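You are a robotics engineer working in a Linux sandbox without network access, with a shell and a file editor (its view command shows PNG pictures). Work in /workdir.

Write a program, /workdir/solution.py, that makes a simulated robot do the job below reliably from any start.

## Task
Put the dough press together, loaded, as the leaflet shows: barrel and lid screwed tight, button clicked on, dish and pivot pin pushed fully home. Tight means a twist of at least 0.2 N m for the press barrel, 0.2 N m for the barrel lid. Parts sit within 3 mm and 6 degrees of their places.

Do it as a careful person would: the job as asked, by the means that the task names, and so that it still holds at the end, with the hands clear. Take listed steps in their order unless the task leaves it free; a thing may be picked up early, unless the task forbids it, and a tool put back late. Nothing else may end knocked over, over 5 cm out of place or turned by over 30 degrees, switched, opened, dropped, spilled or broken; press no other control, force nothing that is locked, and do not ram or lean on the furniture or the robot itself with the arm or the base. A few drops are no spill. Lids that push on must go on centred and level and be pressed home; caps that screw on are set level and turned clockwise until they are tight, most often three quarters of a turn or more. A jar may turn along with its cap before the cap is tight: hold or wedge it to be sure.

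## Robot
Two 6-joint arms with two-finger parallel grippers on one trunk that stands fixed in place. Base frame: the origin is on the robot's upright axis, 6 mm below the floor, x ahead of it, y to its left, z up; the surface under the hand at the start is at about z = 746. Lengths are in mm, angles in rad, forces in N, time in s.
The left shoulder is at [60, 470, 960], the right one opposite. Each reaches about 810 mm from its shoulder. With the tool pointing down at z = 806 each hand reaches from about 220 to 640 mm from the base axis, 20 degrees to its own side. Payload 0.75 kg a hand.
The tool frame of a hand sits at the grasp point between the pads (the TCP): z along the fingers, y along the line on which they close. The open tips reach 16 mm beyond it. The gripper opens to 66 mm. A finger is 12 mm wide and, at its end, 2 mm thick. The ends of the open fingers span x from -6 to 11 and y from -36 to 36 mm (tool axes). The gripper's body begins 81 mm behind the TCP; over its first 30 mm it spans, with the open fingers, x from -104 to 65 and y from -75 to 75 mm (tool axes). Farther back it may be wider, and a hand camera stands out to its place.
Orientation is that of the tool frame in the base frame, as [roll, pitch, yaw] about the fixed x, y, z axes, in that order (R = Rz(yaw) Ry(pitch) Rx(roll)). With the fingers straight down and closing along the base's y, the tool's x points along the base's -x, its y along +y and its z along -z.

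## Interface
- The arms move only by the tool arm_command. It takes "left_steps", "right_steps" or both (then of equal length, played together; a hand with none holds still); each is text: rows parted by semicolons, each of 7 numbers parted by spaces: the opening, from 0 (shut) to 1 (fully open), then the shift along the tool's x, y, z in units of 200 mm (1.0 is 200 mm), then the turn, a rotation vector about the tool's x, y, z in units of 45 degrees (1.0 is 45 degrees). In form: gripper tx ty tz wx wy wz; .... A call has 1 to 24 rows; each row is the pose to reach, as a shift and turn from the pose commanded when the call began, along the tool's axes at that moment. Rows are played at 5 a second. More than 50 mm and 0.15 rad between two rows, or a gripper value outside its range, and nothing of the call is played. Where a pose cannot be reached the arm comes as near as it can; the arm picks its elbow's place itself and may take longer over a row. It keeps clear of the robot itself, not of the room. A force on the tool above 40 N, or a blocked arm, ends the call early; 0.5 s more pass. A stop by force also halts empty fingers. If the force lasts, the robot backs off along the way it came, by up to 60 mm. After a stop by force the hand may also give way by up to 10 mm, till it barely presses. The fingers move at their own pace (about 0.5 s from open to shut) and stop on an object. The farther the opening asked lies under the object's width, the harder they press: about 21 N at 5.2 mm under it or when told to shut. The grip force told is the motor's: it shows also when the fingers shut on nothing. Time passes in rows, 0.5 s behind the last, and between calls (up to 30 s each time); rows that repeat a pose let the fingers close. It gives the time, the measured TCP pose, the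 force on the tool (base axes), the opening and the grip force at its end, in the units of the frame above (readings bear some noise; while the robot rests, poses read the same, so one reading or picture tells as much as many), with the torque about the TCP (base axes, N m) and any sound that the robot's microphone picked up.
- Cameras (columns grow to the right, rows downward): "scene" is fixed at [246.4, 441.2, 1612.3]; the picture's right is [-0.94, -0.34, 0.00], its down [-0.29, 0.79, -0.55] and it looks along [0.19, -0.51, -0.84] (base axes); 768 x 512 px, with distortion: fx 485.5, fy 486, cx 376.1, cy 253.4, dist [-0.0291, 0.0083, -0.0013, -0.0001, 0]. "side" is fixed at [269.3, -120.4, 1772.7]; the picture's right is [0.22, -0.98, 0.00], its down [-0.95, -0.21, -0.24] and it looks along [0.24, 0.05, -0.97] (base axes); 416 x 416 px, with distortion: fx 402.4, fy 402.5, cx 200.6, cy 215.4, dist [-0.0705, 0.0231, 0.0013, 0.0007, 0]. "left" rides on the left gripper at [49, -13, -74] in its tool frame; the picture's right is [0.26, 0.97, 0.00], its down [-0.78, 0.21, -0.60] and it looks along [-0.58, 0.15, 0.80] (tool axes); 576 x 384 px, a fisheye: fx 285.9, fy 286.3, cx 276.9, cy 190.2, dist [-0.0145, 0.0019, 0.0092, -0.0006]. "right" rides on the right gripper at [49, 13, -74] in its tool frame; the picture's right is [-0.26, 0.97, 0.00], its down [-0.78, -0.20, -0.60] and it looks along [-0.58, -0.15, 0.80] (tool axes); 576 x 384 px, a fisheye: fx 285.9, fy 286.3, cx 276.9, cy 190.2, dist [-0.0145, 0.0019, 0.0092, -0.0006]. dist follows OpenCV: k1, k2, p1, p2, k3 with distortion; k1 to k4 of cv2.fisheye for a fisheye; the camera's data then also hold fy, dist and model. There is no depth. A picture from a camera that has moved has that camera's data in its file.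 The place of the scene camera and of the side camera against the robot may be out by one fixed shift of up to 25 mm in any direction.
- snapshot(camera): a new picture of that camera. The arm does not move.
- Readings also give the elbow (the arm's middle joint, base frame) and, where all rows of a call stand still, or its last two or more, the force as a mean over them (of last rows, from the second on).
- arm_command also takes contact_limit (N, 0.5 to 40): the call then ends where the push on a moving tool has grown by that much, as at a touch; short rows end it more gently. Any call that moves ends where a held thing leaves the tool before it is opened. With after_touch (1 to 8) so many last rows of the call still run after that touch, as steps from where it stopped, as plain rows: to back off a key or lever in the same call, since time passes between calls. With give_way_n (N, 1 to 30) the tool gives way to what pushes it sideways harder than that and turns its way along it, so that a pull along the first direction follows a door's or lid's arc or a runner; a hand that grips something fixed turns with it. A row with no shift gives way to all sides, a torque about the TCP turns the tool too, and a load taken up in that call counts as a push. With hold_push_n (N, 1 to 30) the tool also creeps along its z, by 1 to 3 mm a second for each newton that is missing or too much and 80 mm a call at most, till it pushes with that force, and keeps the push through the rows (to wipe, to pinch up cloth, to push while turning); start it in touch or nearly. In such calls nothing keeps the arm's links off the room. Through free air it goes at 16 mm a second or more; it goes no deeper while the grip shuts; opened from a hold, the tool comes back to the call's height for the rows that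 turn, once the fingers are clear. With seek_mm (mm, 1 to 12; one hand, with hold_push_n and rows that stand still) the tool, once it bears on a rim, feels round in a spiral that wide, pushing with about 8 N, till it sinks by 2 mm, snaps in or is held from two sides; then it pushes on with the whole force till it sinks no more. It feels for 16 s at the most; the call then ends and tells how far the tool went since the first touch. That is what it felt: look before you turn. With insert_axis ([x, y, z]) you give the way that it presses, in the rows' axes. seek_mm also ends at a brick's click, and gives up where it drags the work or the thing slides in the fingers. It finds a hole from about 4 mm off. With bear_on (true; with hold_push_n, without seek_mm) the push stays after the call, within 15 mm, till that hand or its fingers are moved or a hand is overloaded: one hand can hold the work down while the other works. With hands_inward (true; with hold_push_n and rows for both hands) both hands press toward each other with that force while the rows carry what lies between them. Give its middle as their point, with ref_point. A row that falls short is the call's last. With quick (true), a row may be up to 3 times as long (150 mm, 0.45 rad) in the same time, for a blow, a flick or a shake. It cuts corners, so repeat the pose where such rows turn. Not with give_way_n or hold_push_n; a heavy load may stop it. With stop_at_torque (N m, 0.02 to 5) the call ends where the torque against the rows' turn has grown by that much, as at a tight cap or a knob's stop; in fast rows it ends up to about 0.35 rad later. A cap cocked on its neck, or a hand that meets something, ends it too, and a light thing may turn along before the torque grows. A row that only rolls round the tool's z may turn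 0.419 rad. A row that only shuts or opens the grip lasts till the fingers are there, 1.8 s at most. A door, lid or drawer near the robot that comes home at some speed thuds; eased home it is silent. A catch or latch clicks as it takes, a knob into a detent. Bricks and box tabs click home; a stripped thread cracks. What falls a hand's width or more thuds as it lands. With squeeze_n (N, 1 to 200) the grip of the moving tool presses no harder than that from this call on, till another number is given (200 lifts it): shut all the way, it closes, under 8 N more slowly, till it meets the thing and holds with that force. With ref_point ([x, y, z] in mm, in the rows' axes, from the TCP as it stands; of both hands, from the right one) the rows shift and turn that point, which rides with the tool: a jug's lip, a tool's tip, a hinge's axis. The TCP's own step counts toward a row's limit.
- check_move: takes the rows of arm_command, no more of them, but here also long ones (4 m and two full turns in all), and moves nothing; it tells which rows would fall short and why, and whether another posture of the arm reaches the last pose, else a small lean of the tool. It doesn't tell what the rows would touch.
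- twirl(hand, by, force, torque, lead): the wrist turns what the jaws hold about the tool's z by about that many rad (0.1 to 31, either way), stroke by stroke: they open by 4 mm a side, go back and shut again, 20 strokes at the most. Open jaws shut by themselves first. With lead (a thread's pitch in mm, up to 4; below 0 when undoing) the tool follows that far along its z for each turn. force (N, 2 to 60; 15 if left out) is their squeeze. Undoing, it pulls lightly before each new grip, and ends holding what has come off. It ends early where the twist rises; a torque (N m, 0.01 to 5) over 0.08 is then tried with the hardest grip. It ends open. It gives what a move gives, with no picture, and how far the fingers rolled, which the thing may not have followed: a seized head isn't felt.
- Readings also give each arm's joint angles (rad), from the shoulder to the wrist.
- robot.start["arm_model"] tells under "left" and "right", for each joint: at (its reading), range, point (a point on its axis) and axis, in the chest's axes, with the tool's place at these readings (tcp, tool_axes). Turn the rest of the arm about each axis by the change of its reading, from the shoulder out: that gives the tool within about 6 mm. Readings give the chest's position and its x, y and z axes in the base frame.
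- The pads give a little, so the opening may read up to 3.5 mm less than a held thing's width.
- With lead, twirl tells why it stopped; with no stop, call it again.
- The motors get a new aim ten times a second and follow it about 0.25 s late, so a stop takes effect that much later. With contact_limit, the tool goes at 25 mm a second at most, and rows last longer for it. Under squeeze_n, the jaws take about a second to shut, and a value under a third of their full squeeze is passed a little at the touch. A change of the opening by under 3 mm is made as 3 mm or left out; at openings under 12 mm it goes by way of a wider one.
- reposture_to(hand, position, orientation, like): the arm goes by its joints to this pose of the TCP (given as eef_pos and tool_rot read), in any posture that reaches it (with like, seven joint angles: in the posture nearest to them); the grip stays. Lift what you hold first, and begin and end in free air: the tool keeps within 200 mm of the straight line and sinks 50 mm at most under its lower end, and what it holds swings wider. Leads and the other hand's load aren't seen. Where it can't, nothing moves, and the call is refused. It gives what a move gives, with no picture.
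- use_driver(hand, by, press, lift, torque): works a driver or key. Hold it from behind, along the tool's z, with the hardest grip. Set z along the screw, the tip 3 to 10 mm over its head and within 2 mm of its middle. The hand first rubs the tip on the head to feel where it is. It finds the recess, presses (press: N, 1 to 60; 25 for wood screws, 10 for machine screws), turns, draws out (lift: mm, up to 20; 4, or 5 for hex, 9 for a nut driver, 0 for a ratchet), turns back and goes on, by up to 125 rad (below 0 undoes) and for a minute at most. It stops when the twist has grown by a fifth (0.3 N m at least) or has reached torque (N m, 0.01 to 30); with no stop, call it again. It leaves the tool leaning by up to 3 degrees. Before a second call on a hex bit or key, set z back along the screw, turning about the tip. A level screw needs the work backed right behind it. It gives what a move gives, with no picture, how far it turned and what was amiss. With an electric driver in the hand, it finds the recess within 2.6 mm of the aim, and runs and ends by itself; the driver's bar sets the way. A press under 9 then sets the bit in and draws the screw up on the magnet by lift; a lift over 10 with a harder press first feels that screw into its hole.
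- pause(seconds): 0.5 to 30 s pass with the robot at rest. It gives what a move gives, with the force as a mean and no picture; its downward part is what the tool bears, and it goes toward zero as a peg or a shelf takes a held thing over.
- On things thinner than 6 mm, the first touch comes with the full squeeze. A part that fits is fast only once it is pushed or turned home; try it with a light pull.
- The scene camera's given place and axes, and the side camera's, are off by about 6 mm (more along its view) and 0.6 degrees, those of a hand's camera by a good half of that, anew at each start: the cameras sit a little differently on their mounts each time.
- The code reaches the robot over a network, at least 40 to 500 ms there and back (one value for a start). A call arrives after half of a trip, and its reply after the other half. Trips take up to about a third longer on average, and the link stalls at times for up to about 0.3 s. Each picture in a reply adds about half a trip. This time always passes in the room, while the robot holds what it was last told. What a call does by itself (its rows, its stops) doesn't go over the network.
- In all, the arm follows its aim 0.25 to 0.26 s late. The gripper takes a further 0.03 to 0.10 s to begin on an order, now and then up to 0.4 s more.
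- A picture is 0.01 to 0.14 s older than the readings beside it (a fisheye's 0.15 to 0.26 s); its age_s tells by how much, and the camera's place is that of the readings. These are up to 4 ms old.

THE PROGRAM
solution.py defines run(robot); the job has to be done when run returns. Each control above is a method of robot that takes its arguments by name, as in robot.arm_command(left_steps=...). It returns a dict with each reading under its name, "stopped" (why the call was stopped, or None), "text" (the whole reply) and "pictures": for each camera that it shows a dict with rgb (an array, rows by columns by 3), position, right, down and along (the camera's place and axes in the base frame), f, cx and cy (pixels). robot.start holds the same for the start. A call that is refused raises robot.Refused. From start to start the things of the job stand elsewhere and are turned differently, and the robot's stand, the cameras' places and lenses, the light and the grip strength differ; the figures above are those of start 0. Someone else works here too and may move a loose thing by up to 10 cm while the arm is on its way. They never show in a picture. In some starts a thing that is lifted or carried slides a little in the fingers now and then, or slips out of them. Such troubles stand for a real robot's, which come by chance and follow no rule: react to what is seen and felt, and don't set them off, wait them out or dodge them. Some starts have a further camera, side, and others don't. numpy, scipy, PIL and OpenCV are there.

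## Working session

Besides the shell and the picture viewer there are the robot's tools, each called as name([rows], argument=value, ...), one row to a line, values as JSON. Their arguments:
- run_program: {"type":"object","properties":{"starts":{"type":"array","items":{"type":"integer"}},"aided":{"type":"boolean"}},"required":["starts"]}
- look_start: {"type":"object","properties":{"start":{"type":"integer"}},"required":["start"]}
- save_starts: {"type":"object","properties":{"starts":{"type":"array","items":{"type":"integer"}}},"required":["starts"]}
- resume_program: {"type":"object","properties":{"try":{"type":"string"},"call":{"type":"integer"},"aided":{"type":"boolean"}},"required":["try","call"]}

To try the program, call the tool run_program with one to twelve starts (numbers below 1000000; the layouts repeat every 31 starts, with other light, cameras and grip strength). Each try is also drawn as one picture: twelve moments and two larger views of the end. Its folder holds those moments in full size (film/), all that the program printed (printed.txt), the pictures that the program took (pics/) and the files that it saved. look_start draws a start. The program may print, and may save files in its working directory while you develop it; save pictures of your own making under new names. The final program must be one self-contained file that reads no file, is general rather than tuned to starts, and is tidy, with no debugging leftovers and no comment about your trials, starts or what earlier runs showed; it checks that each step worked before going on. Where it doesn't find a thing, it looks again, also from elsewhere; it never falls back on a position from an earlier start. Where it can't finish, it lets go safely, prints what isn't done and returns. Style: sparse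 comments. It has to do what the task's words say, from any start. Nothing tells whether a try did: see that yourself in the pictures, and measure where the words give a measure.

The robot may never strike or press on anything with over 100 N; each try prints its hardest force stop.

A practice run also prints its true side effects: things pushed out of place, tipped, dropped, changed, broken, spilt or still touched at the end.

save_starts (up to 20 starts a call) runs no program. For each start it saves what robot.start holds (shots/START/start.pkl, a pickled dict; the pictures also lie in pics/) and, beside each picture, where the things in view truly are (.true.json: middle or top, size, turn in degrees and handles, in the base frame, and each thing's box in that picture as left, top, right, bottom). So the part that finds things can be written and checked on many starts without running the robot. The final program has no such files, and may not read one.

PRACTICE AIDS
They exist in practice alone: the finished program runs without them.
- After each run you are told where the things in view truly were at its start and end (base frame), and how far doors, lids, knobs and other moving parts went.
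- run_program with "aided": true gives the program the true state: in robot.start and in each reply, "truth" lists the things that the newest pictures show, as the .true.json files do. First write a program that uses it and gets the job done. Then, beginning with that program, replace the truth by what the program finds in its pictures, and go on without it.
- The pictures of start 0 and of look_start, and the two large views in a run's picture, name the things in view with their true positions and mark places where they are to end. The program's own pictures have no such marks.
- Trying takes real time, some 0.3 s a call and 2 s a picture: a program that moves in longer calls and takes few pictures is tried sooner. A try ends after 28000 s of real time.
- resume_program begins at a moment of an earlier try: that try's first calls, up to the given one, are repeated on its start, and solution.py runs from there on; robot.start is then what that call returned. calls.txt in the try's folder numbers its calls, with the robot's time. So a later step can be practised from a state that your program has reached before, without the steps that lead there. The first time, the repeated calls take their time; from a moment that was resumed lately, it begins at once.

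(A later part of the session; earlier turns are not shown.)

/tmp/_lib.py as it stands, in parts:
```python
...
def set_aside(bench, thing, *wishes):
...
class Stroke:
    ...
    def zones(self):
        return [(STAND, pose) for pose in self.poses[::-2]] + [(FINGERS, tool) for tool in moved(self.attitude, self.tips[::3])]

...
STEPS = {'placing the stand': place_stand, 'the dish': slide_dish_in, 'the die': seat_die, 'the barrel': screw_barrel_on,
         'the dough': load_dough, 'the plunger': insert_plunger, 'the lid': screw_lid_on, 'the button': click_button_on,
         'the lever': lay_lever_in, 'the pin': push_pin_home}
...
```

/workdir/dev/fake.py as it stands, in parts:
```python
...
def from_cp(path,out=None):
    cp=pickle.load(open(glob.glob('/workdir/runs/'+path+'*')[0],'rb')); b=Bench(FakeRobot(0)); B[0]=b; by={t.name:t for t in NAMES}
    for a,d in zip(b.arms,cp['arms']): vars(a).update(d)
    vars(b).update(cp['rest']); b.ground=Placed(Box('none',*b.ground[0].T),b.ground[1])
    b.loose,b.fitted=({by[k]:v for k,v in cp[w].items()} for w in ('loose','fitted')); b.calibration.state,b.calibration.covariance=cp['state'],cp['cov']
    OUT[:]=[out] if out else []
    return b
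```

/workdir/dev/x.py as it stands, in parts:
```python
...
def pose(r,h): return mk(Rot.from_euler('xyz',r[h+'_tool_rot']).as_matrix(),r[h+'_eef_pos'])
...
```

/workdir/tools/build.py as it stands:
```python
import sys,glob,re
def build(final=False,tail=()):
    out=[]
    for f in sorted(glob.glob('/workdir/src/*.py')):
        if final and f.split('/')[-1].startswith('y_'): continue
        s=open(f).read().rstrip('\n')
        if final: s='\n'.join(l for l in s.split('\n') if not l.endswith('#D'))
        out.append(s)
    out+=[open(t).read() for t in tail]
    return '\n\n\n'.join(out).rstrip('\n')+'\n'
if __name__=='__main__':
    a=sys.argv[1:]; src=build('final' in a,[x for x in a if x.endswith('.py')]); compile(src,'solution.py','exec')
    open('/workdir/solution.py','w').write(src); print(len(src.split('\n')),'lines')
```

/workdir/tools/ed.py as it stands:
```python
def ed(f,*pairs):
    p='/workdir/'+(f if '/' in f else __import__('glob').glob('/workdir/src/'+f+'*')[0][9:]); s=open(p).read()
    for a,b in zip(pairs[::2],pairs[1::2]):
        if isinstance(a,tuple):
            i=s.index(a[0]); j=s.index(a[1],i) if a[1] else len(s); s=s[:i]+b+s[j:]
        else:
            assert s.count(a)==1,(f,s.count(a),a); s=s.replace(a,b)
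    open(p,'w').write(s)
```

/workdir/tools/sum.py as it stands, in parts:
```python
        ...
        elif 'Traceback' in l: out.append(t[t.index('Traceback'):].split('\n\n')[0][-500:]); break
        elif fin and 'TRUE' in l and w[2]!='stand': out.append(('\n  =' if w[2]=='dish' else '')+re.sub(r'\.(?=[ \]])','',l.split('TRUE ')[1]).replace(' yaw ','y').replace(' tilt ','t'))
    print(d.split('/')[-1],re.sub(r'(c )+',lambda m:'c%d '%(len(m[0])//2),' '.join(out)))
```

```bash
cd /workdir; python3 tools/build.py dev/t_run.py && time python3 dev/plan_all.py $(seq 62 92) | cut -c1-230 | grep -v " ok " ; python3 - <<'EOF'
import sys; sys.path.insert(0,'/workdir/dev')
from fake import *
import io
for cp,steps in (('043_start13/cp_182',3),('043_start12/cp_357',5)):
    o=io.StringIO(); b=from_cp(cp,o)
    for s in list(STEPS.values())[steps:]: s(b)
    print([l[2:60] for l in o.getvalue().split('\n') if 'FETCH' in l or 'DRAW' in l or 'ASIDE' in l])
EOF
```

```text
2320 lines
90 no way to move the stand @place_stand>plan_strokes 0+43s sim 49 [322 297 -24] T ~dis S
['DRAW barrel right [-55.    95.26   0.  ] cost 18.22', 'DRAW barrel left [-95.26  55.     0.  ] cost 9.42', 'FETCH barrel left tilt -115.00 cost 5.89 seat 1.58 0.49', 'ASIDE barrel left -> [385.   165.   776.77] cost 1.56 trie', 'FETCH barrel left tilt 45.00 cost 2.24 seat 0.73 0.49', 'FETCH dough left tilt -12.00 cost 0.18 seat 0.06 0.06', 'FETCH plunger right tilt -22.00 cost 0.57 seat 0.17 0.07', 'FETCH lid right tilt 30.00 cost 1.18 seat 0.45 0.07', 'FETCH button right tilt -22.00 cost 0.61 seat 0.21 0.07', 'DRAW lever right [-60.62  35.     0.  ] cost 2.40', 'ASIDE lever right -> [ 370.   -120.    759.07] cost 4.61 t', 'FETCH lever left tilt -32.00 cost 3.33 seat 0.59 0.09', 'FETCH pin right tilt -12.00 cost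 0.54 seat 0.22 0.22']
['FETCH plunger left tilt -0.00 cost 0.15 seat 0.03 0.03', 'FETCH lid left tilt -12.00 cost 0.22 seat 0.08 0.06', 'FETCH button right tilt -32.00 cost 2.02 seat 0.77 0.02', 'ASIDE lever right -> [250.   -30.   745.69] cost 1.58 trie', 'FETCH lever left tilt -12.00 cost 1.14 seat 0.17 0.09', 'FETCH pin left tilt -32.00 cost 1.41 seat 0.39 0.25']
real	6m22.430s
user	12m27.220s
sys	0m1.361s
```

```bash
cd /workdir; V=1 python3 dev/plan_all.py 28 | head -8 | cut -c1-200;  V=1 python3 dev/plan_all.py 90 | cut -c1-200
```

```text
0 PLAN 7.26 82 ('shove', 370, 250, -48, 'dish', 'lever') ('tow', 338, 218, -37, 'lever') ('shove', 416, 126, -92, 'lever')
0 ASIDE dish left -> [280. 420. 742.] cost 0.22 tried 0
0 ASIDE lever left -> [520.  75. 753.] cost 1.18 tried 18
0 hand left [-0.14 -0.19 -0.97]
0 PLAN 3.90 18 ('tow', 338, 218, -37) ('shove', 416, 126, -92)
0 hand left [-0.08 -0.4  -0.91]
0 PLAN 1.96 2 ('shove', 416, 126, -92)
0 hand left [-0.07 -0.4  -0.91]
0 PLAN 7.27 10 ('tow', 322, 297, -24, 'dish') ('shove', 419, 226, -79, 'dish', 'lever') ('tow', 410, 105, -71, 'lever')
0 ASIDE dish left -> [565. 210. 742.] cost 0.25 tried 0
0 hand left [ 0.28  0.29 -0.91]
0 PLAN 4.93 4 ('shove', 419, 226, -79, 'lever') ('tow', 410, 105, -71, 'lever')
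90 no way to move the stand @place_stand>plan_strokes 0+45s sim 49 [322 297 -24] T ~dis S
```

View /workdir/v/m.png

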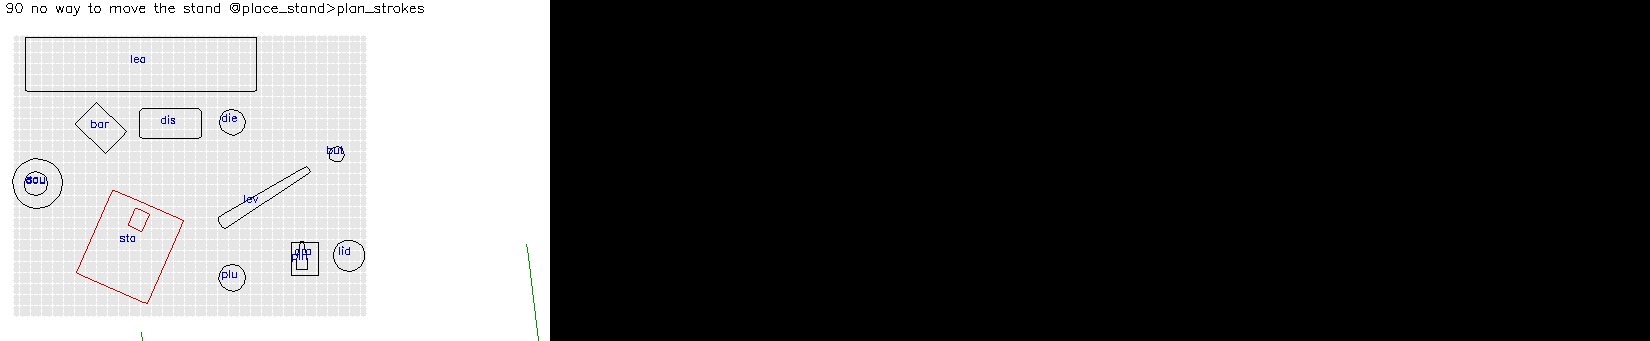

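```bash
cd /workdir; cat > /tmp/e.py <<'EOF'
import sys; sys.path.insert(0,'/workdir/tools')
from ed import ed
ed('l_stand',"""    stuck = []
    for _ in range(16):""","""    stuck, cramped = [], False
    for _ in range(20):""",
"""                    set_aside(bench, thing, zones, pose[:2, 3])
        except""","""                    set_aside(bench, thing, stroke.zones() if cramped else zones, pose[:2, 3])
        except""",
"""            stuck.append(thing)
""","""            stuck, cramped = stuck + [thing] * cramped, True
""","""        stuck = []
    else""","""        stuck, cramped = [], False
    else""")
EOF
python3 /tmp/e.py; python3 tools/build.py dev/t_run.py; python3 dev/plan_all.py 90 9 | cut -c1-200
```

```text
2320 lines
9 ok 6+14s sim 650 [368 -24 -98] S S . dis(l-0 0.1) die(l-22 0.3) <bar bar(l45 0.8) ~bar bar(l-135 0.8) dou(l-12 0.2) plu(l-12 0.2) lid(r-12 0.2) but(l-22 0.2) lev(r15 0.5) pin(r-12 0.3)
90 ok 20+16s sim 840 [410 105 -71] T ~dis S S ~lev T ~lev . ~plu dis(l-0 0.1) die(l-22 0.3) bar(l45 0.7) ~bar bar(l-115 1.4) dou(l-0 0.0) plu(l-0 0.0) lid(l-22 0.2) but(r-42 0.8) <lev ~lev lev(l30 0.5
```

run_program(starts=[23,24,25,26,27,28,29,30,31,35,38,39], aided=true)

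```text
start 23: the program ran to its end; ended at 1020 s after 573 calls; force stops 0; side effects: none; picture: runs/045_start23/film.png
truly, at the start (base frame, mm): dough press stand middle [533.0, 63.0, 852.0], turned -59.0 degrees; catch dish middle [279.0, 242.0, 757.0], turned 94.0 degrees; noodle die middle [354.0, 159.0, 756.0], turned 82.0 degrees; dough roll middle [415.0, 304.0, 774.0], turned -81.0 degrees; plunger middle [351.0, -43.0, 777.0], turned -105.0 degrees; press lever middle [569.0, -174.0, 760.0], turned -99.0 degrees; pivot pin middle [371.0, -188.0, 763.0], turned -92.0 degrees; press barrel middle [259.0, 102.0, 778.0], turned 5.0 degrees; barrel lid middle [465.0, -297.0, 758.0], turned 4.0 degrees; thrust button middle [457.0, -215.0, 757.0], turned 53.0 degrees; pin cradle middle [369.0, -189.0, 757.0], turned -91.0 degrees; dough saucer middle [415.0, 304.0, 755.0], turned -81.0 degrees; blue tiffin tin middle [514.0, -438.0, 770.0], turned -4.0 degrees; pink tray middle [310.0, -520.0, 764.0], turned -94.0 degrees
truly, at the end (base frame, mm): dough press stand middle [446.0, 85.0, 852.0], turned -25.0 degrees; catch dish middle [420.0, 79.0, 772.0], turned 155.0 degrees; noodle die middle [428.0, 99.0, 821.0], turned 65.0 degrees; dough roll middle [426.0, 100.0, 848.0], turned -92.0 degrees; plunger middle [428.0, 99.0, 895.0], turned -132.0 degrees; press lever middle [414.0, 106.0, 940.0], turned -25.0 degrees; pivot pin middle [491.0, 64.0, 942.0], turned -27.0 degrees; press barrel middle [428.0, 99.0, 849.0], turned -143.0 degrees; barrel lid middle [428.0, 99.0, 891.0], turned -50.0 degrees; thrust button middle [428.0, 100.0, 924.0], turned -6.0 degrees; pink tray middle [310.0, -520.0, 764.0], turned -94.0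 degrees; blue tiffin tin middle [514.0, -438.0, 770.0], turned -4.0 degrees; folded teal t-shirt middle [481.0, 561.0, 778.0]; dough saucer middle [415.0, 304.0, 755.0], turned -81.0 degrees; folded grey t-shirt middle [475.0, 556.0, 758.0]; tiffin lid middle [503.0, -598.0, 763.0], turned -94.0 degrees

start 24: the program ran to its end; ended at 1422 s after 699 calls; force stops 0; side effects: none; picture: runs/045_start24/film.png
truly, at the start (base frame, mm): dough press stand middle [387.0, 71.0, 836.0], turned -128.0 degrees; catch dish middle [283.0, 323.0, 742.0], turned -102.0 degrees; noodle die middle [284.0, 227.0, 740.0], turned -80.0 degrees; dough roll middle [424.0, 269.0, 758.0], turned -93.0 degrees; plunger middle [498.0, -149.0, 762.0], turned 81.0 degrees; press lever middle [593.0, -211.0, 744.0], turned -76.0 degrees; pivot pin middle [401.0, -135.0, 747.0], turned -85.0 degrees; press barrel middle [566.0, 194.0, 762.0], turned -17.0 degrees; barrel lid middle [573.0, -26.0, 743.0], turned 0.0 degrees; thrust button middle [458.0, -277.0, 741.0], turned 138.0 degrees; dough saucer middle [424.0, 269.0, 740.0], turned -93.0 degrees; pin cradle middle [399.0, -137.0, 741.0], turned -84.0 degrees; folded teal t-shirt middle [399.0, 517.0, 763.0]; folded grey t-shirt middle [394.0, 510.0, 743.0]
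truly, at the end (base frame, mm): dough press stand middle [391.0, 68.0, 836.0], turned -125.0 degrees; catch dish middle [390.0, 95.0, 757.0], turned -125.0 degrees; noodle die middle [408.0, 83.0, 805.0], turned 25.0 degrees; dough roll middle [408.0, 82.0, 833.0], turned -170.0 degrees; plunger middle [408.0, 83.0, 881.0], turned -138.0 degrees; press lever middle [418.0, 95.0, 927.0], turned -126.0 degrees; pivot pin middle [362.0, 28.0, 927.0], turned -129.0 degrees; press barrel middle [408.0, 83.0, 833.0], turned 32.0 degrees; barrel lid middle [408.0, 83.0, 875.0], turned -21.0 degrees; thrust button middle [409.0, 83.0, 911.0], turned -106.0 degrees; folded teal t-shirt middle [399.0, 517.0, 763.0]; folded grey t-shirt middle [394.0, 510.0, 743.0]; pink tray middle [388.0, -578.0, 748.0], turned -85.0 degrees; dough saucer middle [424.0, 269.0, 740.0], turned -92.0 degrees; blue tiffin tin middle [578.0, -467.0, 754.0], turned 5.0 degrees; tiffin lid middle [591.0, -627.0, 747.0], turned -85.0 degrees

start 25: the program ran to its end; ended at 1014 s after 587 calls; force stops 0; side effects: none; picture: runs/045_start25/film.png
truly, at the start (base frame, mm): dough press stand middle [519.0, 12.0, 846.0], turned -4.0 degrees; catch dish middle [365.0, 284.0, 752.0], turned -130.0 degrees; noodle die middle [475.0, 156.0, 750.0], turned 107.0 degrees; dough roll middle [540.0, 264.0, 768.0], turned -99.0 degrees; plunger middle [348.0, -295.0, 772.0], turned 32.0 degrees; press lever middle [558.0, -208.0, 754.0], turned -77.0 degrees; pivot pin middle [445.0, -247.0, 757.0], turned -123.0 degrees; press barrel middle [327.0, 64.0, 772.0], turned 82.0 degrees; barrel lid middle [360.0, -166.0, 753.0], turned 78.0 degrees; thrust button middle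 [286.0, 150.0, 751.0], turned 67.0 degrees; pin cradle middle [442.0, -246.0, 751.0], turned -121.0 degrees; dough saucer middle [540.0, 264.0, 750.0], turned -99.0 degrees
truly, at the end (base frame, mm): dough press stand middle [412.0, 47.0, 846.0], turned -31.0 degrees; catch dish middle [385.0, 44.0, 767.0], turned -31.0 degrees; noodle die middle [395.0, 63.0, 815.0], turned 88.0 degrees; dough roll middle [395.0, 65.0, 842.0], turned -128.0 degrees; plunger middle [395.0, 63.0, 890.0], turned 132.0 degrees; press lever middle [382.0, 72.0, 935.0], turned -32.0 degrees; pivot pin middle [453.0, 20.0, 936.0], turned -35.0 degrees; press barrel middle [395.0, 63.0, 843.0], turned -159.0 degrees; barrel lid middle [395.0, 63.0, 885.0], turned 138.0 degrees; thrust button middle [395.0, 63.0, 919.0], turned 95.0 degrees; folded teal t-shirt middle [530.0, 505.0, 773.0]; pink tray middle [340.0, -573.0, 758.0], turned -95.0 degrees; folded grey t-shirt middle [524.0, 500.0, 753.0]; blue tiffin tin middle [545.0, -495.0, 764.0], turned -5.0 degrees; pin cradle middle [442.0, -246.0, 751.0], turned -121.0 degrees; dough saucer middle [540.0, 264.0, 750.0], turned -99.0 degrees

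start 26: the program ran to its end; ended at 1925 s after 1022 calls; force stops 0; side effects: none; picture: runs/045_start26/film.png
truly, at the start (base frame, mm): dough press stand middle [512.0, 53.0, 851.0], turned 156.0 degrees; catch dish middle [355.0, 345.0, 757.0], turned 25.0 degrees; noodle die middle [329.0, 93.0, 756.0], turned -178.0 degrees; dough roll middle [479.0, 257.0, 773.0], turned -93.0 degrees; plunger middle [320.0, -271.0, 777.0], turned 105.0 degrees; press lever middle [561.0, -183.0, 760.0], turned -109.0 degrees; pivot pin middle [443.0, -124.0, 762.0], turned -126.0 degrees; press barrel middle [286.0, 229.0, 777.0], turned 15.0 degrees; barrel lid middle [273.0, -185.0, 758.0], turned -110.0 degrees; thrust button middle [310.0, -18.0, 757.0], turned 130.0 degrees; pin cradle middle [440.0, -123.0, 756.0], turned -125.0 degrees; blue tiffin tin middle [525.0, -447.0, 769.0], turned -2.0 degrees; pink tray middle [323.0, -533.0, 763.0], turned -92.0 degrees; dough saucer middle [479.0, 257.0, 755.0], turned -93.0 degrees; tiffin lid middle [518.0, -607.0, 762.0], turned -92.0 degrees
truly, at the end (base frame, mm): dough press stand middle [325.0, -30.0, 851.0], turned -119.0 degrees; catch dish middle [321.0, -4.0, 772.0], turned 61.0 degrees; noodle die middle [340.0, -12.0, 821.0], turned -59.0 degrees; plunger middle [341.0, -13.0, 896.0], turned 61.0 degrees; press lever middle [349.0, 1.0, 941.0], turned -119.0 degrees; pivot pin middle [366.0, 138.0, 758.0], turned -60.0 degrees; press barrel middle [341.0, -13.0, 849.0], turned 68.0 degrees; barrel lid middle [341.0, -13.0, 890.0], turned -164.0 degrees; thrust button middle [341.0, -13.0, 924.0], turned 101.0 degrees; folded teal t-shirt middle [469.0, 552.0, 778.0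]; pink tray middle [323.0, -533.0, 763.0], turned -92.0 degrees; folded grey t-shirt middle [463.0, 546.0, 758.0]; blue tiffin tin middle [525.0, -447.0, 769.0], turned -2.0 degrees; dough saucer middle [479.0, 257.0, 755.0], turned -93.0 degrees; tiffin lid middle [518.0, -607.0, 762.0], turned -92.0 degrees; pin cradle middle [440.0, -123.0, 756.0], turned -124.0 degrees
Gave up because no free way for the left arm. Not done: the pin.

start 27: the program ran to its end; ended at 1505 s after 679 calls; force stops 0; side effects: none; picture: runs/045_start27/film.png
truly, at the start (base frame, mm): dough press stand middle [410.0, -26.0, 845.0], turned 1.0 degrees; catch dish middle [326.0, 221.0, 751.0], turned 113.0 degrees; noodle die middle [613.0, -63.0, 749.0], turned 18.0 degrees; dough roll middle [485.0, 190.0, 767.0], turned -117.0 degrees; plunger middle [266.0, 82.0, 771.0], turned 29.0 degrees; press lever middle [580.0, -207.0, 753.0], turned -78.0 degrees; pivot pin middle [389.0, -176.0, 756.0], turned -85.0 degrees; press barrel middle [592.0, 121.0, 771.0], turned -87.0 degrees; barrel lid middle [462.0, -383.0, 752.0], turned -76.0 degrees; thrust button middle [258.0, -101.0, 750.0], turned 148.0 degrees; dough saucer middle [485.0, 190.0, 749.0], turned -117.0 degrees; pin cradle middle [386.0, -177.0, 750.0], turned -84.0 degrees; blue tiffin tin middle [552.0, -525.0, 763.0], turned 0.0 degrees
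truly, at the end (base frame, mm): dough press stand middle [438.0, 38.0, 845.0], turned -31.0 degrees; catch dish middle [411.0, 35.0, 766.0], turned 149.0 degrees; noodle die middle [421.0, 53.0, 814.0], turned 14.0 degrees; dough roll middle [419.0, 53.0, 841.0], turned -127.0 degrees; plunger middle [422.0, 54.0, 889.0], turned 43.0 degrees; press lever middle [409.0, 62.0, 935.0], turned -32.0 degrees; pivot pin middle [480.0, 11.0, 935.0], turned -35.0 degrees; press barrel middle [421.0, 54.0, 842.0], turned 153.0 degrees; barrel lid middle [421.0, 54.0, 884.0], turned 14.0 degrees; thrust button middle [422.0, 54.0, 919.0], turned 77.0 degrees; folded teal t-shirt middle [461.0, 472.0, 772.0]; folded grey t-shirt middle [455.0, 465.0, 752.0]; pink tray middle [353.0, -618.0, 757.0], turned -90.0 degrees; blue tiffin tin middle [552.0, -525.0, 763.0], turned 0.0 degrees; dough saucer middle [485.0, 190.0, 749.0], turned -117.0 degrees; pin cradle middle [386.0, -178.0, 750.0], turned -84.0 degrees

start 28: the program ran to its end; ended at 42 s after 25 calls; force stops 0; side effects: none; picture: runs/045_start28/film.png
truly, at the start (base frame, mm): dough press stand middle [315.0, 261.0, 845.0], turned -13.0 degrees; catch dish middle [292.0, 403.0, 750.0], turned 76.0 degrees; noodle die middle [568.0, 102.0, 749.0], turned -113.0 degrees; dough roll middle [459.0, 458.0, 767.0], turned -88.0 degrees; plunger middle [288.0, 103.0, 770.0], turned -86.0 degrees; press lever middle [435.0, 52.0, 753.0], turned -58.0 degrees; pivot pin middle [326.0, -24.0, 756.0], turned -90.0 degrees; press barrel middle [559.0, 343.0, 770.0], turned -134.0 degrees; barrel lid middle [327.0, -107.0, 751.0], turned -7.0 degrees; thrust button middle [510.0, -84.0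, 750.0], turned 83.0 degrees; pin cradle middle [323.0, -25.0, 750.0], turned -89.0 degrees; dough saucer middle [459.0, 458.0, 748.0], turned -88.0 degrees
truly, at the end (base frame, mm): dough press stand middle [315.0, 261.0, 845.0], turned -13.0 degrees; catch dish middle [292.0, 403.0, 750.0], turned 76.0 degrees; noodle die middle [568.0, 102.0, 749.0], turned -113.0 degrees; dough roll middle [459.0, 458.0, 767.0], turned -88.0 degrees; plunger middle [288.0, 103.0, 770.0], turned -86.0 degrees; press lever middle [435.0, 52.0, 753.0], turned -58.0 degrees; pivot pin middle [326.0, -24.0, 756.0], turned -90.0 degrees; press barrel middle [559.0, 343.0, 770.0], turned -134.0 degrees; barrel lid middle [327.0, -107.0, 751.0], turned -7.0 degrees; thrust button middle [510.0, -84.0, 750.0], turned 83.0 degrees; dough saucer middle [459.0, 458.0, 748.0], turned -88.0 degrees; pink tray middle [333.0, -399.0, 757.0], turned -91.0 degrees; tiffin lid middle [530.0, -467.0, 756.0], turned -91.0 degrees; blue tiffin tin middle [532.0, -307.0, 763.0], turned -1.0 degrees; folded grey t-shirt middle [439.0, 684.0, 751.0]; folded teal t-shirt middle [444.0, 690.0, 771.0]
Gave up because the left arm stopped: out of reach. Not done: placing the stand, the dish, the die, the barrel, the dough, the plunger, the lid, the button, the lever, the pin.

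start 29: the program ran to its end; ended at 1101 s after 602 calls; force stops 1, the hardest at 40 N; side effects: none; picture: runs/045_start29/film.png
truly, at the start (base frame, mm): dough press stand middle [272.0, 86.0, 841.0], turned -115.0 degrees; catch dish middle [282.0, 280.0, 746.0], turned 4.0 degrees; noodle die middle [531.0, 47.0, 745.0], turned 111.0 degrees; dough roll middle [399.0, 336.0, 763.0], turned -86.0 degrees; plunger middle [434.0, -12.0, 766.0], turned 152.0 degrees; press lever middle [527.0, -173.0, 749.0], turned -85.0 degrees; pivot pin middle [368.0, -197.0, 752.0], turned -130.0 degrees; press barrel middle [461.0, 222.0, 766.0], turned 87.0 degrees; barrel lid middle [315.0, -93.0, 747.0], turned 37.0 degrees; thrust button middle [410.0, -81.0, 746.0], turned 100.0 degrees; blue tiffin tin middle [467.0, -425.0, 759.0], turned -5.0 degrees; tiffin lid middle [454.0, -584.0, 752.0], turned -95.0 degrees; pink tray middle [262.0, -503.0, 753.0], turned -95.0 degrees; dough saucer middle [399.0, 336.0, 744.0], turned -86.0 degrees; pin cradle middle [365.0, -196.0, 746.0], turned -129.0 degrees
truly, at the end (base frame, mm): dough press stand middle [346.0, 68.0, 841.0], turned -119.0 degrees; catch dish middle [342.0, 96.0, 761.0], turned -119.0 degrees; noodle die middle [361.0, 85.0, 810.0], turned 89.0 degrees; dough roll middle [362.0, 83.0, 837.0], turned -177.0 degrees; plunger middle [361.0, 85.0, 886.0], turned 167.0 degrees; press lever middle [270.0, -56.0, 748.0], turned 151.0 degrees; pivot pin middle [368.0, -197.0, 752.0], turned -130.0 degrees; press barrel middle [361.0, 85.0, 838.0], turned 9.0 degrees; barrel lid middle [361.0, 85.0, 880.0], turned 0.0 degrees; thrust button middle [361.0, 85.0, 914.0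], turned 70.0 degrees; blue tiffin tin middle [467.0, -425.0, 759.0], turned -5.0 degrees; dough saucer middle [399.0, 336.0, 744.0], turned -86.0 degrees; folded teal t-shirt middle [451.0, 575.0, 767.0]; pink tray middle [262.0, -503.0, 753.0], turned -95.0 degrees; folded grey t-shirt middle [445.0, 570.0, 747.0]; tiffin lid middle [454.0, -584.0, 752.0], turned -95.0 degrees
Gave up because a pose is beyond the left arm. Not done: the lever, the pin.

start 30: the program ran to its end; ended at 1355 s after 760 calls; force stops 0; side effects: press pin is still touched; picture: runs/045_start30/film.png
truly, at the start (base frame, mm): dough press stand middle [556.0, 106.0, 848.0], turned -158.0 degrees; catch dish middle [372.0, 16.0, 753.0], turned 47.0 degrees; noodle die middle [304.0, 224.0, 752.0], turned 149.0 degrees; dough roll middle [559.0, 272.0, 770.0], turned -103.0 degrees; plunger middle [334.0, -227.0, 773.0], turned -13.0 degrees; press lever middle [630.0, -173.0, 756.0], turned -107.0 degrees; pivot pin middle [513.0, -132.0, 759.0], turned -110.0 degrees; press barrel middle [353.0, 355.0, 773.0], turned -123.0 degrees; barrel lid middle [393.0, -124.0, 754.0], turned -74.0 degrees; thrust button middle [480.0, -207.0, 753.0], turned 161.0 degrees; pin cradle middle [510.0, -132.0, 753.0], turned -108.0 degrees; dough saucer middle [559.0, 272.0, 751.0], turned -103.0 degrees
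truly, at the end (base frame, mm): dough press stand middle [381.0, 30.0, 848.0], turned -108.0 degrees; catch dish middle [372.0, 55.0, 768.0], turned 72.0 degrees; noodle die middle [392.0, 49.0, 817.0], turned -92.0 degrees; dough roll middle [391.0, 52.0, 844.0], turned -156.0 degrees; plunger middle [392.0, 50.0, 892.0], turned 31.0 degrees; press lever middle [395.0, 65.0, 939.0], turned -107.0 degrees; pivot pin middle [341.0, -10.0, 939.0], turned -106.0 degrees; press barrel middle [392.0, 50.0, 845.0], turned 41.0 degrees; barrel lid middle [392.0, 50.0, 887.0], turned -136.0 degrees; thrust button middle [392.0, 50.0, 922.0], turned -142.0 degrees; folded teal t-shirt middle [471.0, 563.0, 774.0]; folded grey t-shirt middle [466.0, 556.0, 754.0]; pin cradle middle [509.0, -133.0, 753.0], turned -108.0 degrees; dough saucer middle [559.0, 273.0, 751.0], turned -103.0 degrees
FAILED IndexError('list index out of range')

start 31: the program ran to its end; ended at 1323 s after 654 calls; force stops 0; side effects: none; picture: runs/045_start31/film.png
truly, at the start (base frame, mm): dough press stand middle [558.0, -52.0, 849.0], turned -101.0 degrees; catch dish middle [458.0, 271.0, 755.0], turned -40.0 degrees; noodle die middle [495.0, 123.0, 753.0], turned 66.0 degrees; dough roll middle [599.0, 165.0, 771.0], turned -88.0 degrees; plunger middle [412.0, -390.0, 775.0], turned 133.0 degrees; press lever middle [608.0, -270.0, 757.0], turned -75.0 degrees; pivot pin middle [510.0, -209.0, 760.0], turned -115.0 degrees; press barrel middle [376.0, -3.0, 775.0], turned 116.0 degrees; barrel lid middle [410.0, -109.0, 756.0], turned 169.0 degrees; thrust button middle [627.0, 77.0, 754.0], turned 143.0 degrees; dough saucer middle [599.0, 165.0,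 753.0], turned -88.0 degrees; pin cradle middle [508.0, -210.0, 754.0], turned -114.0 degrees
truly, at the end (base frame, mm): dough press stand middle [420.0, 23.0, 849.0], turned -77.0 degrees; catch dish middle [399.0, 40.0, 770.0], turned -77.0 degrees; noodle die middle [419.0, 46.0, 818.0], turned 162.0 degrees; dough roll middle [420.0, 46.0, 846.0], turned -104.0 degrees; plunger middle [419.0, 47.0, 894.0], turned -36.0 degrees; press lever middle [417.0, 62.0, 939.0], turned -77.0 degrees; pivot pin middle [430.0, -25.0, 939.0], turned -80.0 degrees; press barrel middle [419.0, 46.0, 847.0], turned 67.0 degrees; barrel lid middle [419.0, 46.0, 888.0], turned 178.0 degrees; thrust button middle [419.0, 47.0, 923.0], turned 154.0 degrees; folded teal t-shirt middle [549.0, 467.0, 776.0]; folded grey t-shirt middle [543.0, 461.0, 756.0]; pink tray middle [430.0, -621.0, 761.0], turned -91.0 degrees; blue tiffin tin middle [630.0, -530.0, 767.0], turned -1.0 degrees; pin cradle middle [508.0, -209.0, 754.0], turned -113.0 degrees; dough saucer middle [599.0, 165.0, 753.0], turned -88.0 degrees
solution.py:216: RuntimeWarning: invalid value encountered in sqrt
  away = radial * np.sqrt(1 - ratio ** 2) + view * ratio

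start 35: the program ran to its end; ended at 2220 s after 1051 calls; force stops 1, the hardest at 40 N; side effects: press pin is still touched; picture: runs/045_start35/film.png
truly, at the start (base frame, mm): dough press stand middle [474.0, 119.0, 835.0], turned -156.0 degrees; catch dish middle [423.0, 331.0, 740.0], turned 158.0 degrees; noodle die middle [318.0, 210.0, 739.0], turned 140.0 degrees; dough roll middle [557.0, 281.0, 757.0], turned -96.0 degrees; plunger middle [332.0, -106.0, 760.0], turned 17.0 degrees; press lever middle [610.0, -126.0, 743.0], turned -89.0 degrees; pivot pin middle [327.0, -196.0, 746.0], turned -101.0 degrees; press barrel middle [648.0, 35.0, 761.0], turned -93.0 degrees; barrel lid middle [464.0, -76.0, 741.0], turned 65.0 degrees; thrust button middle [377.0, -46.0, 740.0], turned 82.0 degrees; pin cradle middle [324.0, -197.0, 740.0], turned -100.0 degrees; dough saucer middle [557.0, 281.0, 738.0], turned -96.0 degrees
truly, at the end (base frame, mm): dough press stand middle [395.0, 40.0, 835.0], turned -107.0 degrees; catch dish middle [386.0, 65.0, 755.0], turned 73.0 degrees; noodle die middle [407.0, 59.0, 804.0], turned -107.0 degrees; dough roll middle [405.0, 62.0, 831.0], turned -158.0 degrees; plunger middle [407.0, 61.0, 878.0], turned -1.0 degrees; press lever middle [412.0, 75.0, 923.0], turned -107.0 degrees; pivot pin middle [361.0, -3.0, 926.0], turned -104.0 degrees; press barrel middle [407.0, 60.0, 832.0], turned -36.0 degrees; barrel lid middle [407.0, 60.0, 874.0], turned 91.0 degrees; thrust button middle [407.0, 61.0, 907.0], turned -39.0 degrees; pin cradle middle [324.0, -198.0, 740.0], turned -100.0 degrees; folded teal t-shirt middle [560.0, 522.0, 761.0]; folded grey t-shirt middle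 [554.0, 517.0, 741.0]; dough saucer middle [557.0, 281.0, 738.0], turned -96.0 degrees
FAILED IndexError('list index out of range')

start 38: the program ran to its end; ended at 1084 s after 575 calls; force stops 0; side effects: none; picture: runs/045_start38/film.png
truly, at the start (base frame, mm): dough press stand middle [534.0, 44.0, 840.0], turned -85.0 degrees; catch dish middle [593.0, 223.0, 745.0], turned 78.0 degrees; noodle die middle [433.0, 396.0, 744.0], turned 160.0 degrees; dough roll middle [538.0, 340.0, 762.0], turned -104.0 degrees; plunger middle [392.0, -204.0, 765.0], turned 142.0 degrees; press lever middle [665.0, -58.0, 748.0], turned -100.0 degrees; pivot pin middle [499.0, -112.0, 751.0], turned -122.0 degrees; press barrel middle [385.0, 115.0, 765.0], turned -130.0 degrees; barrel lid middle [376.0, -79.0, 746.0], turned -21.0 degrees; thrust button middle [667.0, 115.0, 745.0], turned -60.0 degrees; pin cradle middle [496.0, -112.0, 745.0], turned -121.0 degrees; dough saucer middle [538.0, 340.0, 743.0], turned -104.0 degrees
truly, at the end (base frame, mm): dough press stand middle [448.0, 18.0, 840.0], turned -53.0 degrees; catch dish middle [419.0, 24.0, 760.0], turned 126.0 degrees; noodle die middle [437.0, 39.0, 809.0], turned -8.0 degrees; dough roll middle [438.0, 39.0, 836.0], turned -126.0 degrees; plunger middle [438.0, 40.0, 884.0], turned 76.0 degrees; press lever middle [429.0, 53.0, 929.0], turned -53.0 degrees; pivot pin middle [477.0, -21.0, 930.0], turned -56.0 degrees; press barrel middle [438.0, 39.0, 837.0], turned 81.0 degrees; barrel lid middle [438.0, 39.0, 879.0], turned 1.0 degrees; thrust button middle [438.0, 40.0, 912.0], turned -143.0 degrees; pink tray middle [428.0, -505.0, 752.0], turned -92.0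 degrees; dough saucer middle [538.0, 340.0, 743.0], turned -104.0 degrees; folded teal t-shirt middle [564.0, 582.0, 766.0]; folded grey t-shirt middle [558.0, 576.0, 746.0]; blue tiffin tin middle [629.0, -417.0, 758.0], turned -2.0 degrees; tiffin lid middle [623.0, -577.0, 751.0], turned -92.0 degrees

start 39: the program ran to its end; ended at 1196 s after 682 calls; force stops 0; side effects: none; picture: runs/045_start39/film.png
truly, at the start (base frame, mm): dough press stand middle [545.0, 44.0, 849.0], turned 153.0 degrees; catch dish middle [327.0, 312.0, 754.0], turned 1.0 degrees; noodle die middle [421.0, 277.0, 753.0], turned -79.0 degrees; dough roll middle [529.0, 256.0, 771.0], turned -91.0 degrees; plunger middle [340.0, -2.0, 774.0], turned 77.0 degrees; press lever middle [535.0, -233.0, 757.0], turned -93.0 degrees; pivot pin middle [465.0, -274.0, 760.0], turned -97.0 degrees; press barrel middle [358.0, 126.0, 775.0], turned 34.0 degrees; barrel lid middle [379.0, -239.0, 755.0], turned 7.0 degrees; thrust button middle [421.0, -116.0, 754.0], turned 70.0 degrees; pin cradle middle [463.0, -275.0, 754.0], turned -95.0 degrees; dough saucer middle [529.0, 256.0, 752.0], turned -91.0 degrees; leaflet middle [768.0, -137.0, 878.0], turned -90.0 degrees; blue tiffin tin middle [564.0, -501.0, 767.0], turned -6.0 degrees; pink tray middle [358.0, -576.0, 761.0], turned -96.0 degrees
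truly, at the end (base frame, mm): dough press stand middle [397.0, 12.0, 849.0], turned -75.0 degrees; catch dish middle [375.0, 31.0, 769.0], turned 106.0 degrees; noodle die middle [396.0, 36.0, 818.0], turned -15.0 degrees; dough roll middle [397.0, 38.0, 845.0], turned -86.0 degrees; plunger middle [396.0, 36.0, 893.0], turned 92.0 degrees; press lever middle [393.0, 51.0, 938.0], turned -75.0 degrees; pivot pin middle [410.0, -35.0, 939.0], turned -77.0 degrees; press barrel middle [396.0, 35.0, 846.0], turned 72.0 degrees; barrel lid middle [396.0, 35.0, 888.0], turned 36.0 degrees; thrust button middle [396.0, 36.0, 922.0], turned 100.0 degrees; pink tray middle [358.0, -576.0, 761.0], turned -96.0 degrees; folded teal t-shirt middle [564.0, 500.0, 775.0]; folded grey t-shirt middle [558.0, 494.0, 755.0]; pin cradle middle [463.0, -274.0, 754.0], turned -95.0 degrees; blue tiffin tin middle [564.0, -501.0, 767.0], turned -6.0 degrees; dough saucer middle [529.0, 256.0, 752.0], turned -90.0 degrees
```

```bash
cd /workdir; sed -i "s/elif fin and 'TRUE' in l and w\[2\]!='stand'/elif fin and 'TRUE' in l and w[2]!='stand' and len(sys.argv)>2/" tools/sum.py; python3 tools/sum.py '045_*' | grep -v '^ *$' | cut -c1-260
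```

```text
045_start23 ~die ~plu sta@110 dis[0.2 -0.8 0.5] dis@147 die@171 T0.36 bar@274 dou@300 plu@329 T0.38 lid@436 J22 but@472 ~lev lev[-0.7 -0.4 -1.8] lev@521 pin[-0.8 -2.2 -0.8] pin[-0.6 0.0 -0.2] pin@571
045_start24 ~die sta@78 dis[0.8 0.3 0.3] dis@112 die@134 ~bar T0.46 bar@264 dou@288 ~plu plu@338 
  !347 'stopped in row 6 (left hand): the held thing left the tool') screw_lid_on>lower>line_up>travel>follow>send
   T0.07 T0.45 lid@486 J22 but@520 ~lev lev[1.5 0.3 0.2] lev@569 c12 
  !619 'the pin does not go in') push_pin_home
   ~pin pin[-0.5 -0.4 -0.1] pin@697
045_start25 ~bar ~die sta@122 dis[0.2 0.0 0.5] dis@157 die@184 ~bar T0.39 bar@319 dou@343 plu@370 T0.41 lid@472 J22 but@506 ~lev lev[-0.7 -0.4 -1.4] lev@553 pin[-1.1 -1.1 -0.2] pin@585
045_start26 ~die ~but ~bar sta@161 dis[1.1 -0.1 1.] dis@195 die@220 T0.5 bar@322 dou@346 plu@376 T0.65 lid@480 J22 but@513 lev[-2.3 -0.1 -1.4] lev@545 c12 
  !595 'the pin does not go in') push_pin_home
   ~pin c12 
  !688 'the pin does not go in') push_pin_home
   ~pin c60 
  !893 'the pin does not go in') push_pin_home
   ~pin 
  !941 'no free way for the left arm') push_pin_home>fetch>pick>take_hold>travel>route
  !981 'no free way for the left arm') push_pin_home>fetch>pick>take_hold>travel>route
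  !1019 'no free way for the left arm') push_pin_home>fetch>pick>take_hold>travel>route
045_start27 sta@81 dis[0.4 -0.6 -0.0] dis@119 die@141 ~bar T0.48 bar@375 dou@400 plu@428 T0.38 lid@526 
  !529 'the button is not where it was') click_button_on>lower>fetch>pick>take_hold
   J22 but@598 ~lev lev[0.0 -0.2 0.4] lev@646 pin[-0.4 -0.8 -0.1] pin@677
045_start28 
  !14 'out of reach') take_stock><genexpr>>measure_stand>views_of>view_from>travel>follow>send
  !16 'out of reach') take_stock><genexpr>>measure_stand>views_of>view_from>travel>follow>send
  !18 'out of reach') take_stock><genexpr>>measure_stand>views_of>view_from>travel>follow>send
  !20 'out of reach') take_stock><genexpr>>measure_stand>views_of>view_from>travel>follow>send
  !22 'out of reach') take_stock><genexpr>>measure_stand>views_of>view_from>travel>follow>send
  !24 'out of reach') take_stock><genexpr>>measure_stand>views_of>view_from>travel>follow>send
045_start29 ~bar ~plu sta@122 
  !125 'the dish is not where it was') slide_dish_in>fetch>pick>take_hold
   dis[0.5 -0.2 1.0] dis@195 die@217 T0.35 bar@314 dou@338 plu@367 T0.44 lid@465 J22 but@499 ~lev 
  !526 'stopped in row 4 (left hand): the force on the tool passed its limit at 40 N (the readings are from after the stop)') lay_lever_in>line_up>travel>follow>send
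   ~lev 
  !531 'out of reach') back_off>put_by>set_down>glide>follow>send
   ~lev 
  !537 'a pose is beyond the left arm') back_off>put_by>set_down>glide
   ~lev 
  !586 'a pose is beyond the left arm') lay_lever_in>fetch_lever>put_by>set_down>glide
   ~lev 
  !589 'a pose is beyond the left arm') back_off>put_by>set_down>glide
   ~lev 
  !592 'a pose is beyond the left arm') back_off>put_by>set_down>glide
   ~lev
045_start30 ~dis ~dis sta@125 dis[1.0 -0.1 0.7] dis@159 die@181 T0.44 bar@276 dou@299 plu@328 ~lid 
  !350 'the grip missed the lid') screw_lid_on>lower>fetch>pick>take_hold
   T0.41 lid@482 J22 but@516 ~lev lev[-0.2 -0.4 -0.9] lev@562 c29 
  !648 'the pin does not go in') push_pin_home
   ~pin c18 tempt(bench, step, *more)
    ~~~~~~~~^^^^^^^^^^^^^^^^^^^^
  File "solution.py", line 2169, in attempt
    return step(bench)
  File "solution.py", line 1899, in push_pin_home
    if not feed(arm, line_up(bench, arm, seat), way, (25, 0, 0), 2, 3, 7):
           ~~~~^^^^^^^^^^^^^^^^^^^^^^^^^^^^^^^^^^^^^^^^^^^^^^^^^^^^^^^^^^
  File "solution.py", line 1419, in feed
    aside = place(swing(UP, way), FEELERS[tries])
                                  ~~~~~~~^^^^^^^
IndexError: list index out of range
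045_start31 ~bar ~lid ~die sta@149 dis[1.4 -0.2 0.6] dis@183 die@206 T0.37 bar@312 dou@337 plu@369 ~lid T0.39 lid@482 J22 but@516 ~lev ~lev c8 lev[0.1 0.6 -0.5] lev@595 pin[-0.9 -1.4 -0.0] pin[-0.6 -0.2 -0.0] pin@652
045_start35 ~lid ~but sta@109 dis[1.1 -0.3 0.5] dis@142 die@165 <bar ~bar T0.38 bar@414 dou@438 plu@463 ~lid T0.55 lid@577 J22 J28 but@611 <lev ~lev c12 
  !686 'the lever does not go in') lay_lever_in
   ~lev 
  !689 'stopped in row 14 (left hand): the force on the tool passed its limit at 40 N (the readings are from after the stop)') back_off>put_by>set_down>travel>follow>send
   ~lev c12 
  !783 'the lever does not go in') lay_lever_in
   ~lev c12 
  !874 'the lever does not go in') lay_lever_in
   ~lev lev[-0.1 -0.1 -1.5] lev@946 c41 tempt(bench, step, *more)
    ~~~~~~~~^^^^^^^^^^^^^^^^^^^^
  File "solution.py", line 2169, in attempt
    return step(bench)
  File "solution.py", line 1899, in push_pin_home
    if not feed(arm, line_up(bench, arm, seat), way, (25, 0, 0), 2, 3, 7):
           ~~~~^^^^^^^^^^^^^^^^^^^^^^^^^^^^^^^^^^^^^^^^^^^^^^^^^^^^^^^^^^
  File "solution.py", line 1419, in feed
    aside = place(swing(UP, way), FEELERS[tries])
                                  ~~~~~~~^^^^^^^
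IndexError: list index out of range
045_start38 ~bar ~lid sta@109 dis[0.2 -0.2 0.6] dis@143 die@169 T0.42 bar@270 dou@294 plu@328 T0.41 lid@435 J22 but@469 <lev ~lev lev[0.1 -0.0 -1.6] lev@527 pin[-0.6 -2.5 -0.1] pin[-0.6 -0.2 -0.1] pin@573
045_start39 ~lev ~lev ~plu ~but ~bar sta@209 dis[-1.9 -0.0 0.7] dis@244 die@269 ~bar T0.39 bar@399 dou@424 plu@450 T0.39 lid@552 J22 but@583 ~lev c11 lev[-0.3 -0.3 -1.6] lev@647 pin[-0.7 -0.4 -0.2] pin@680
```

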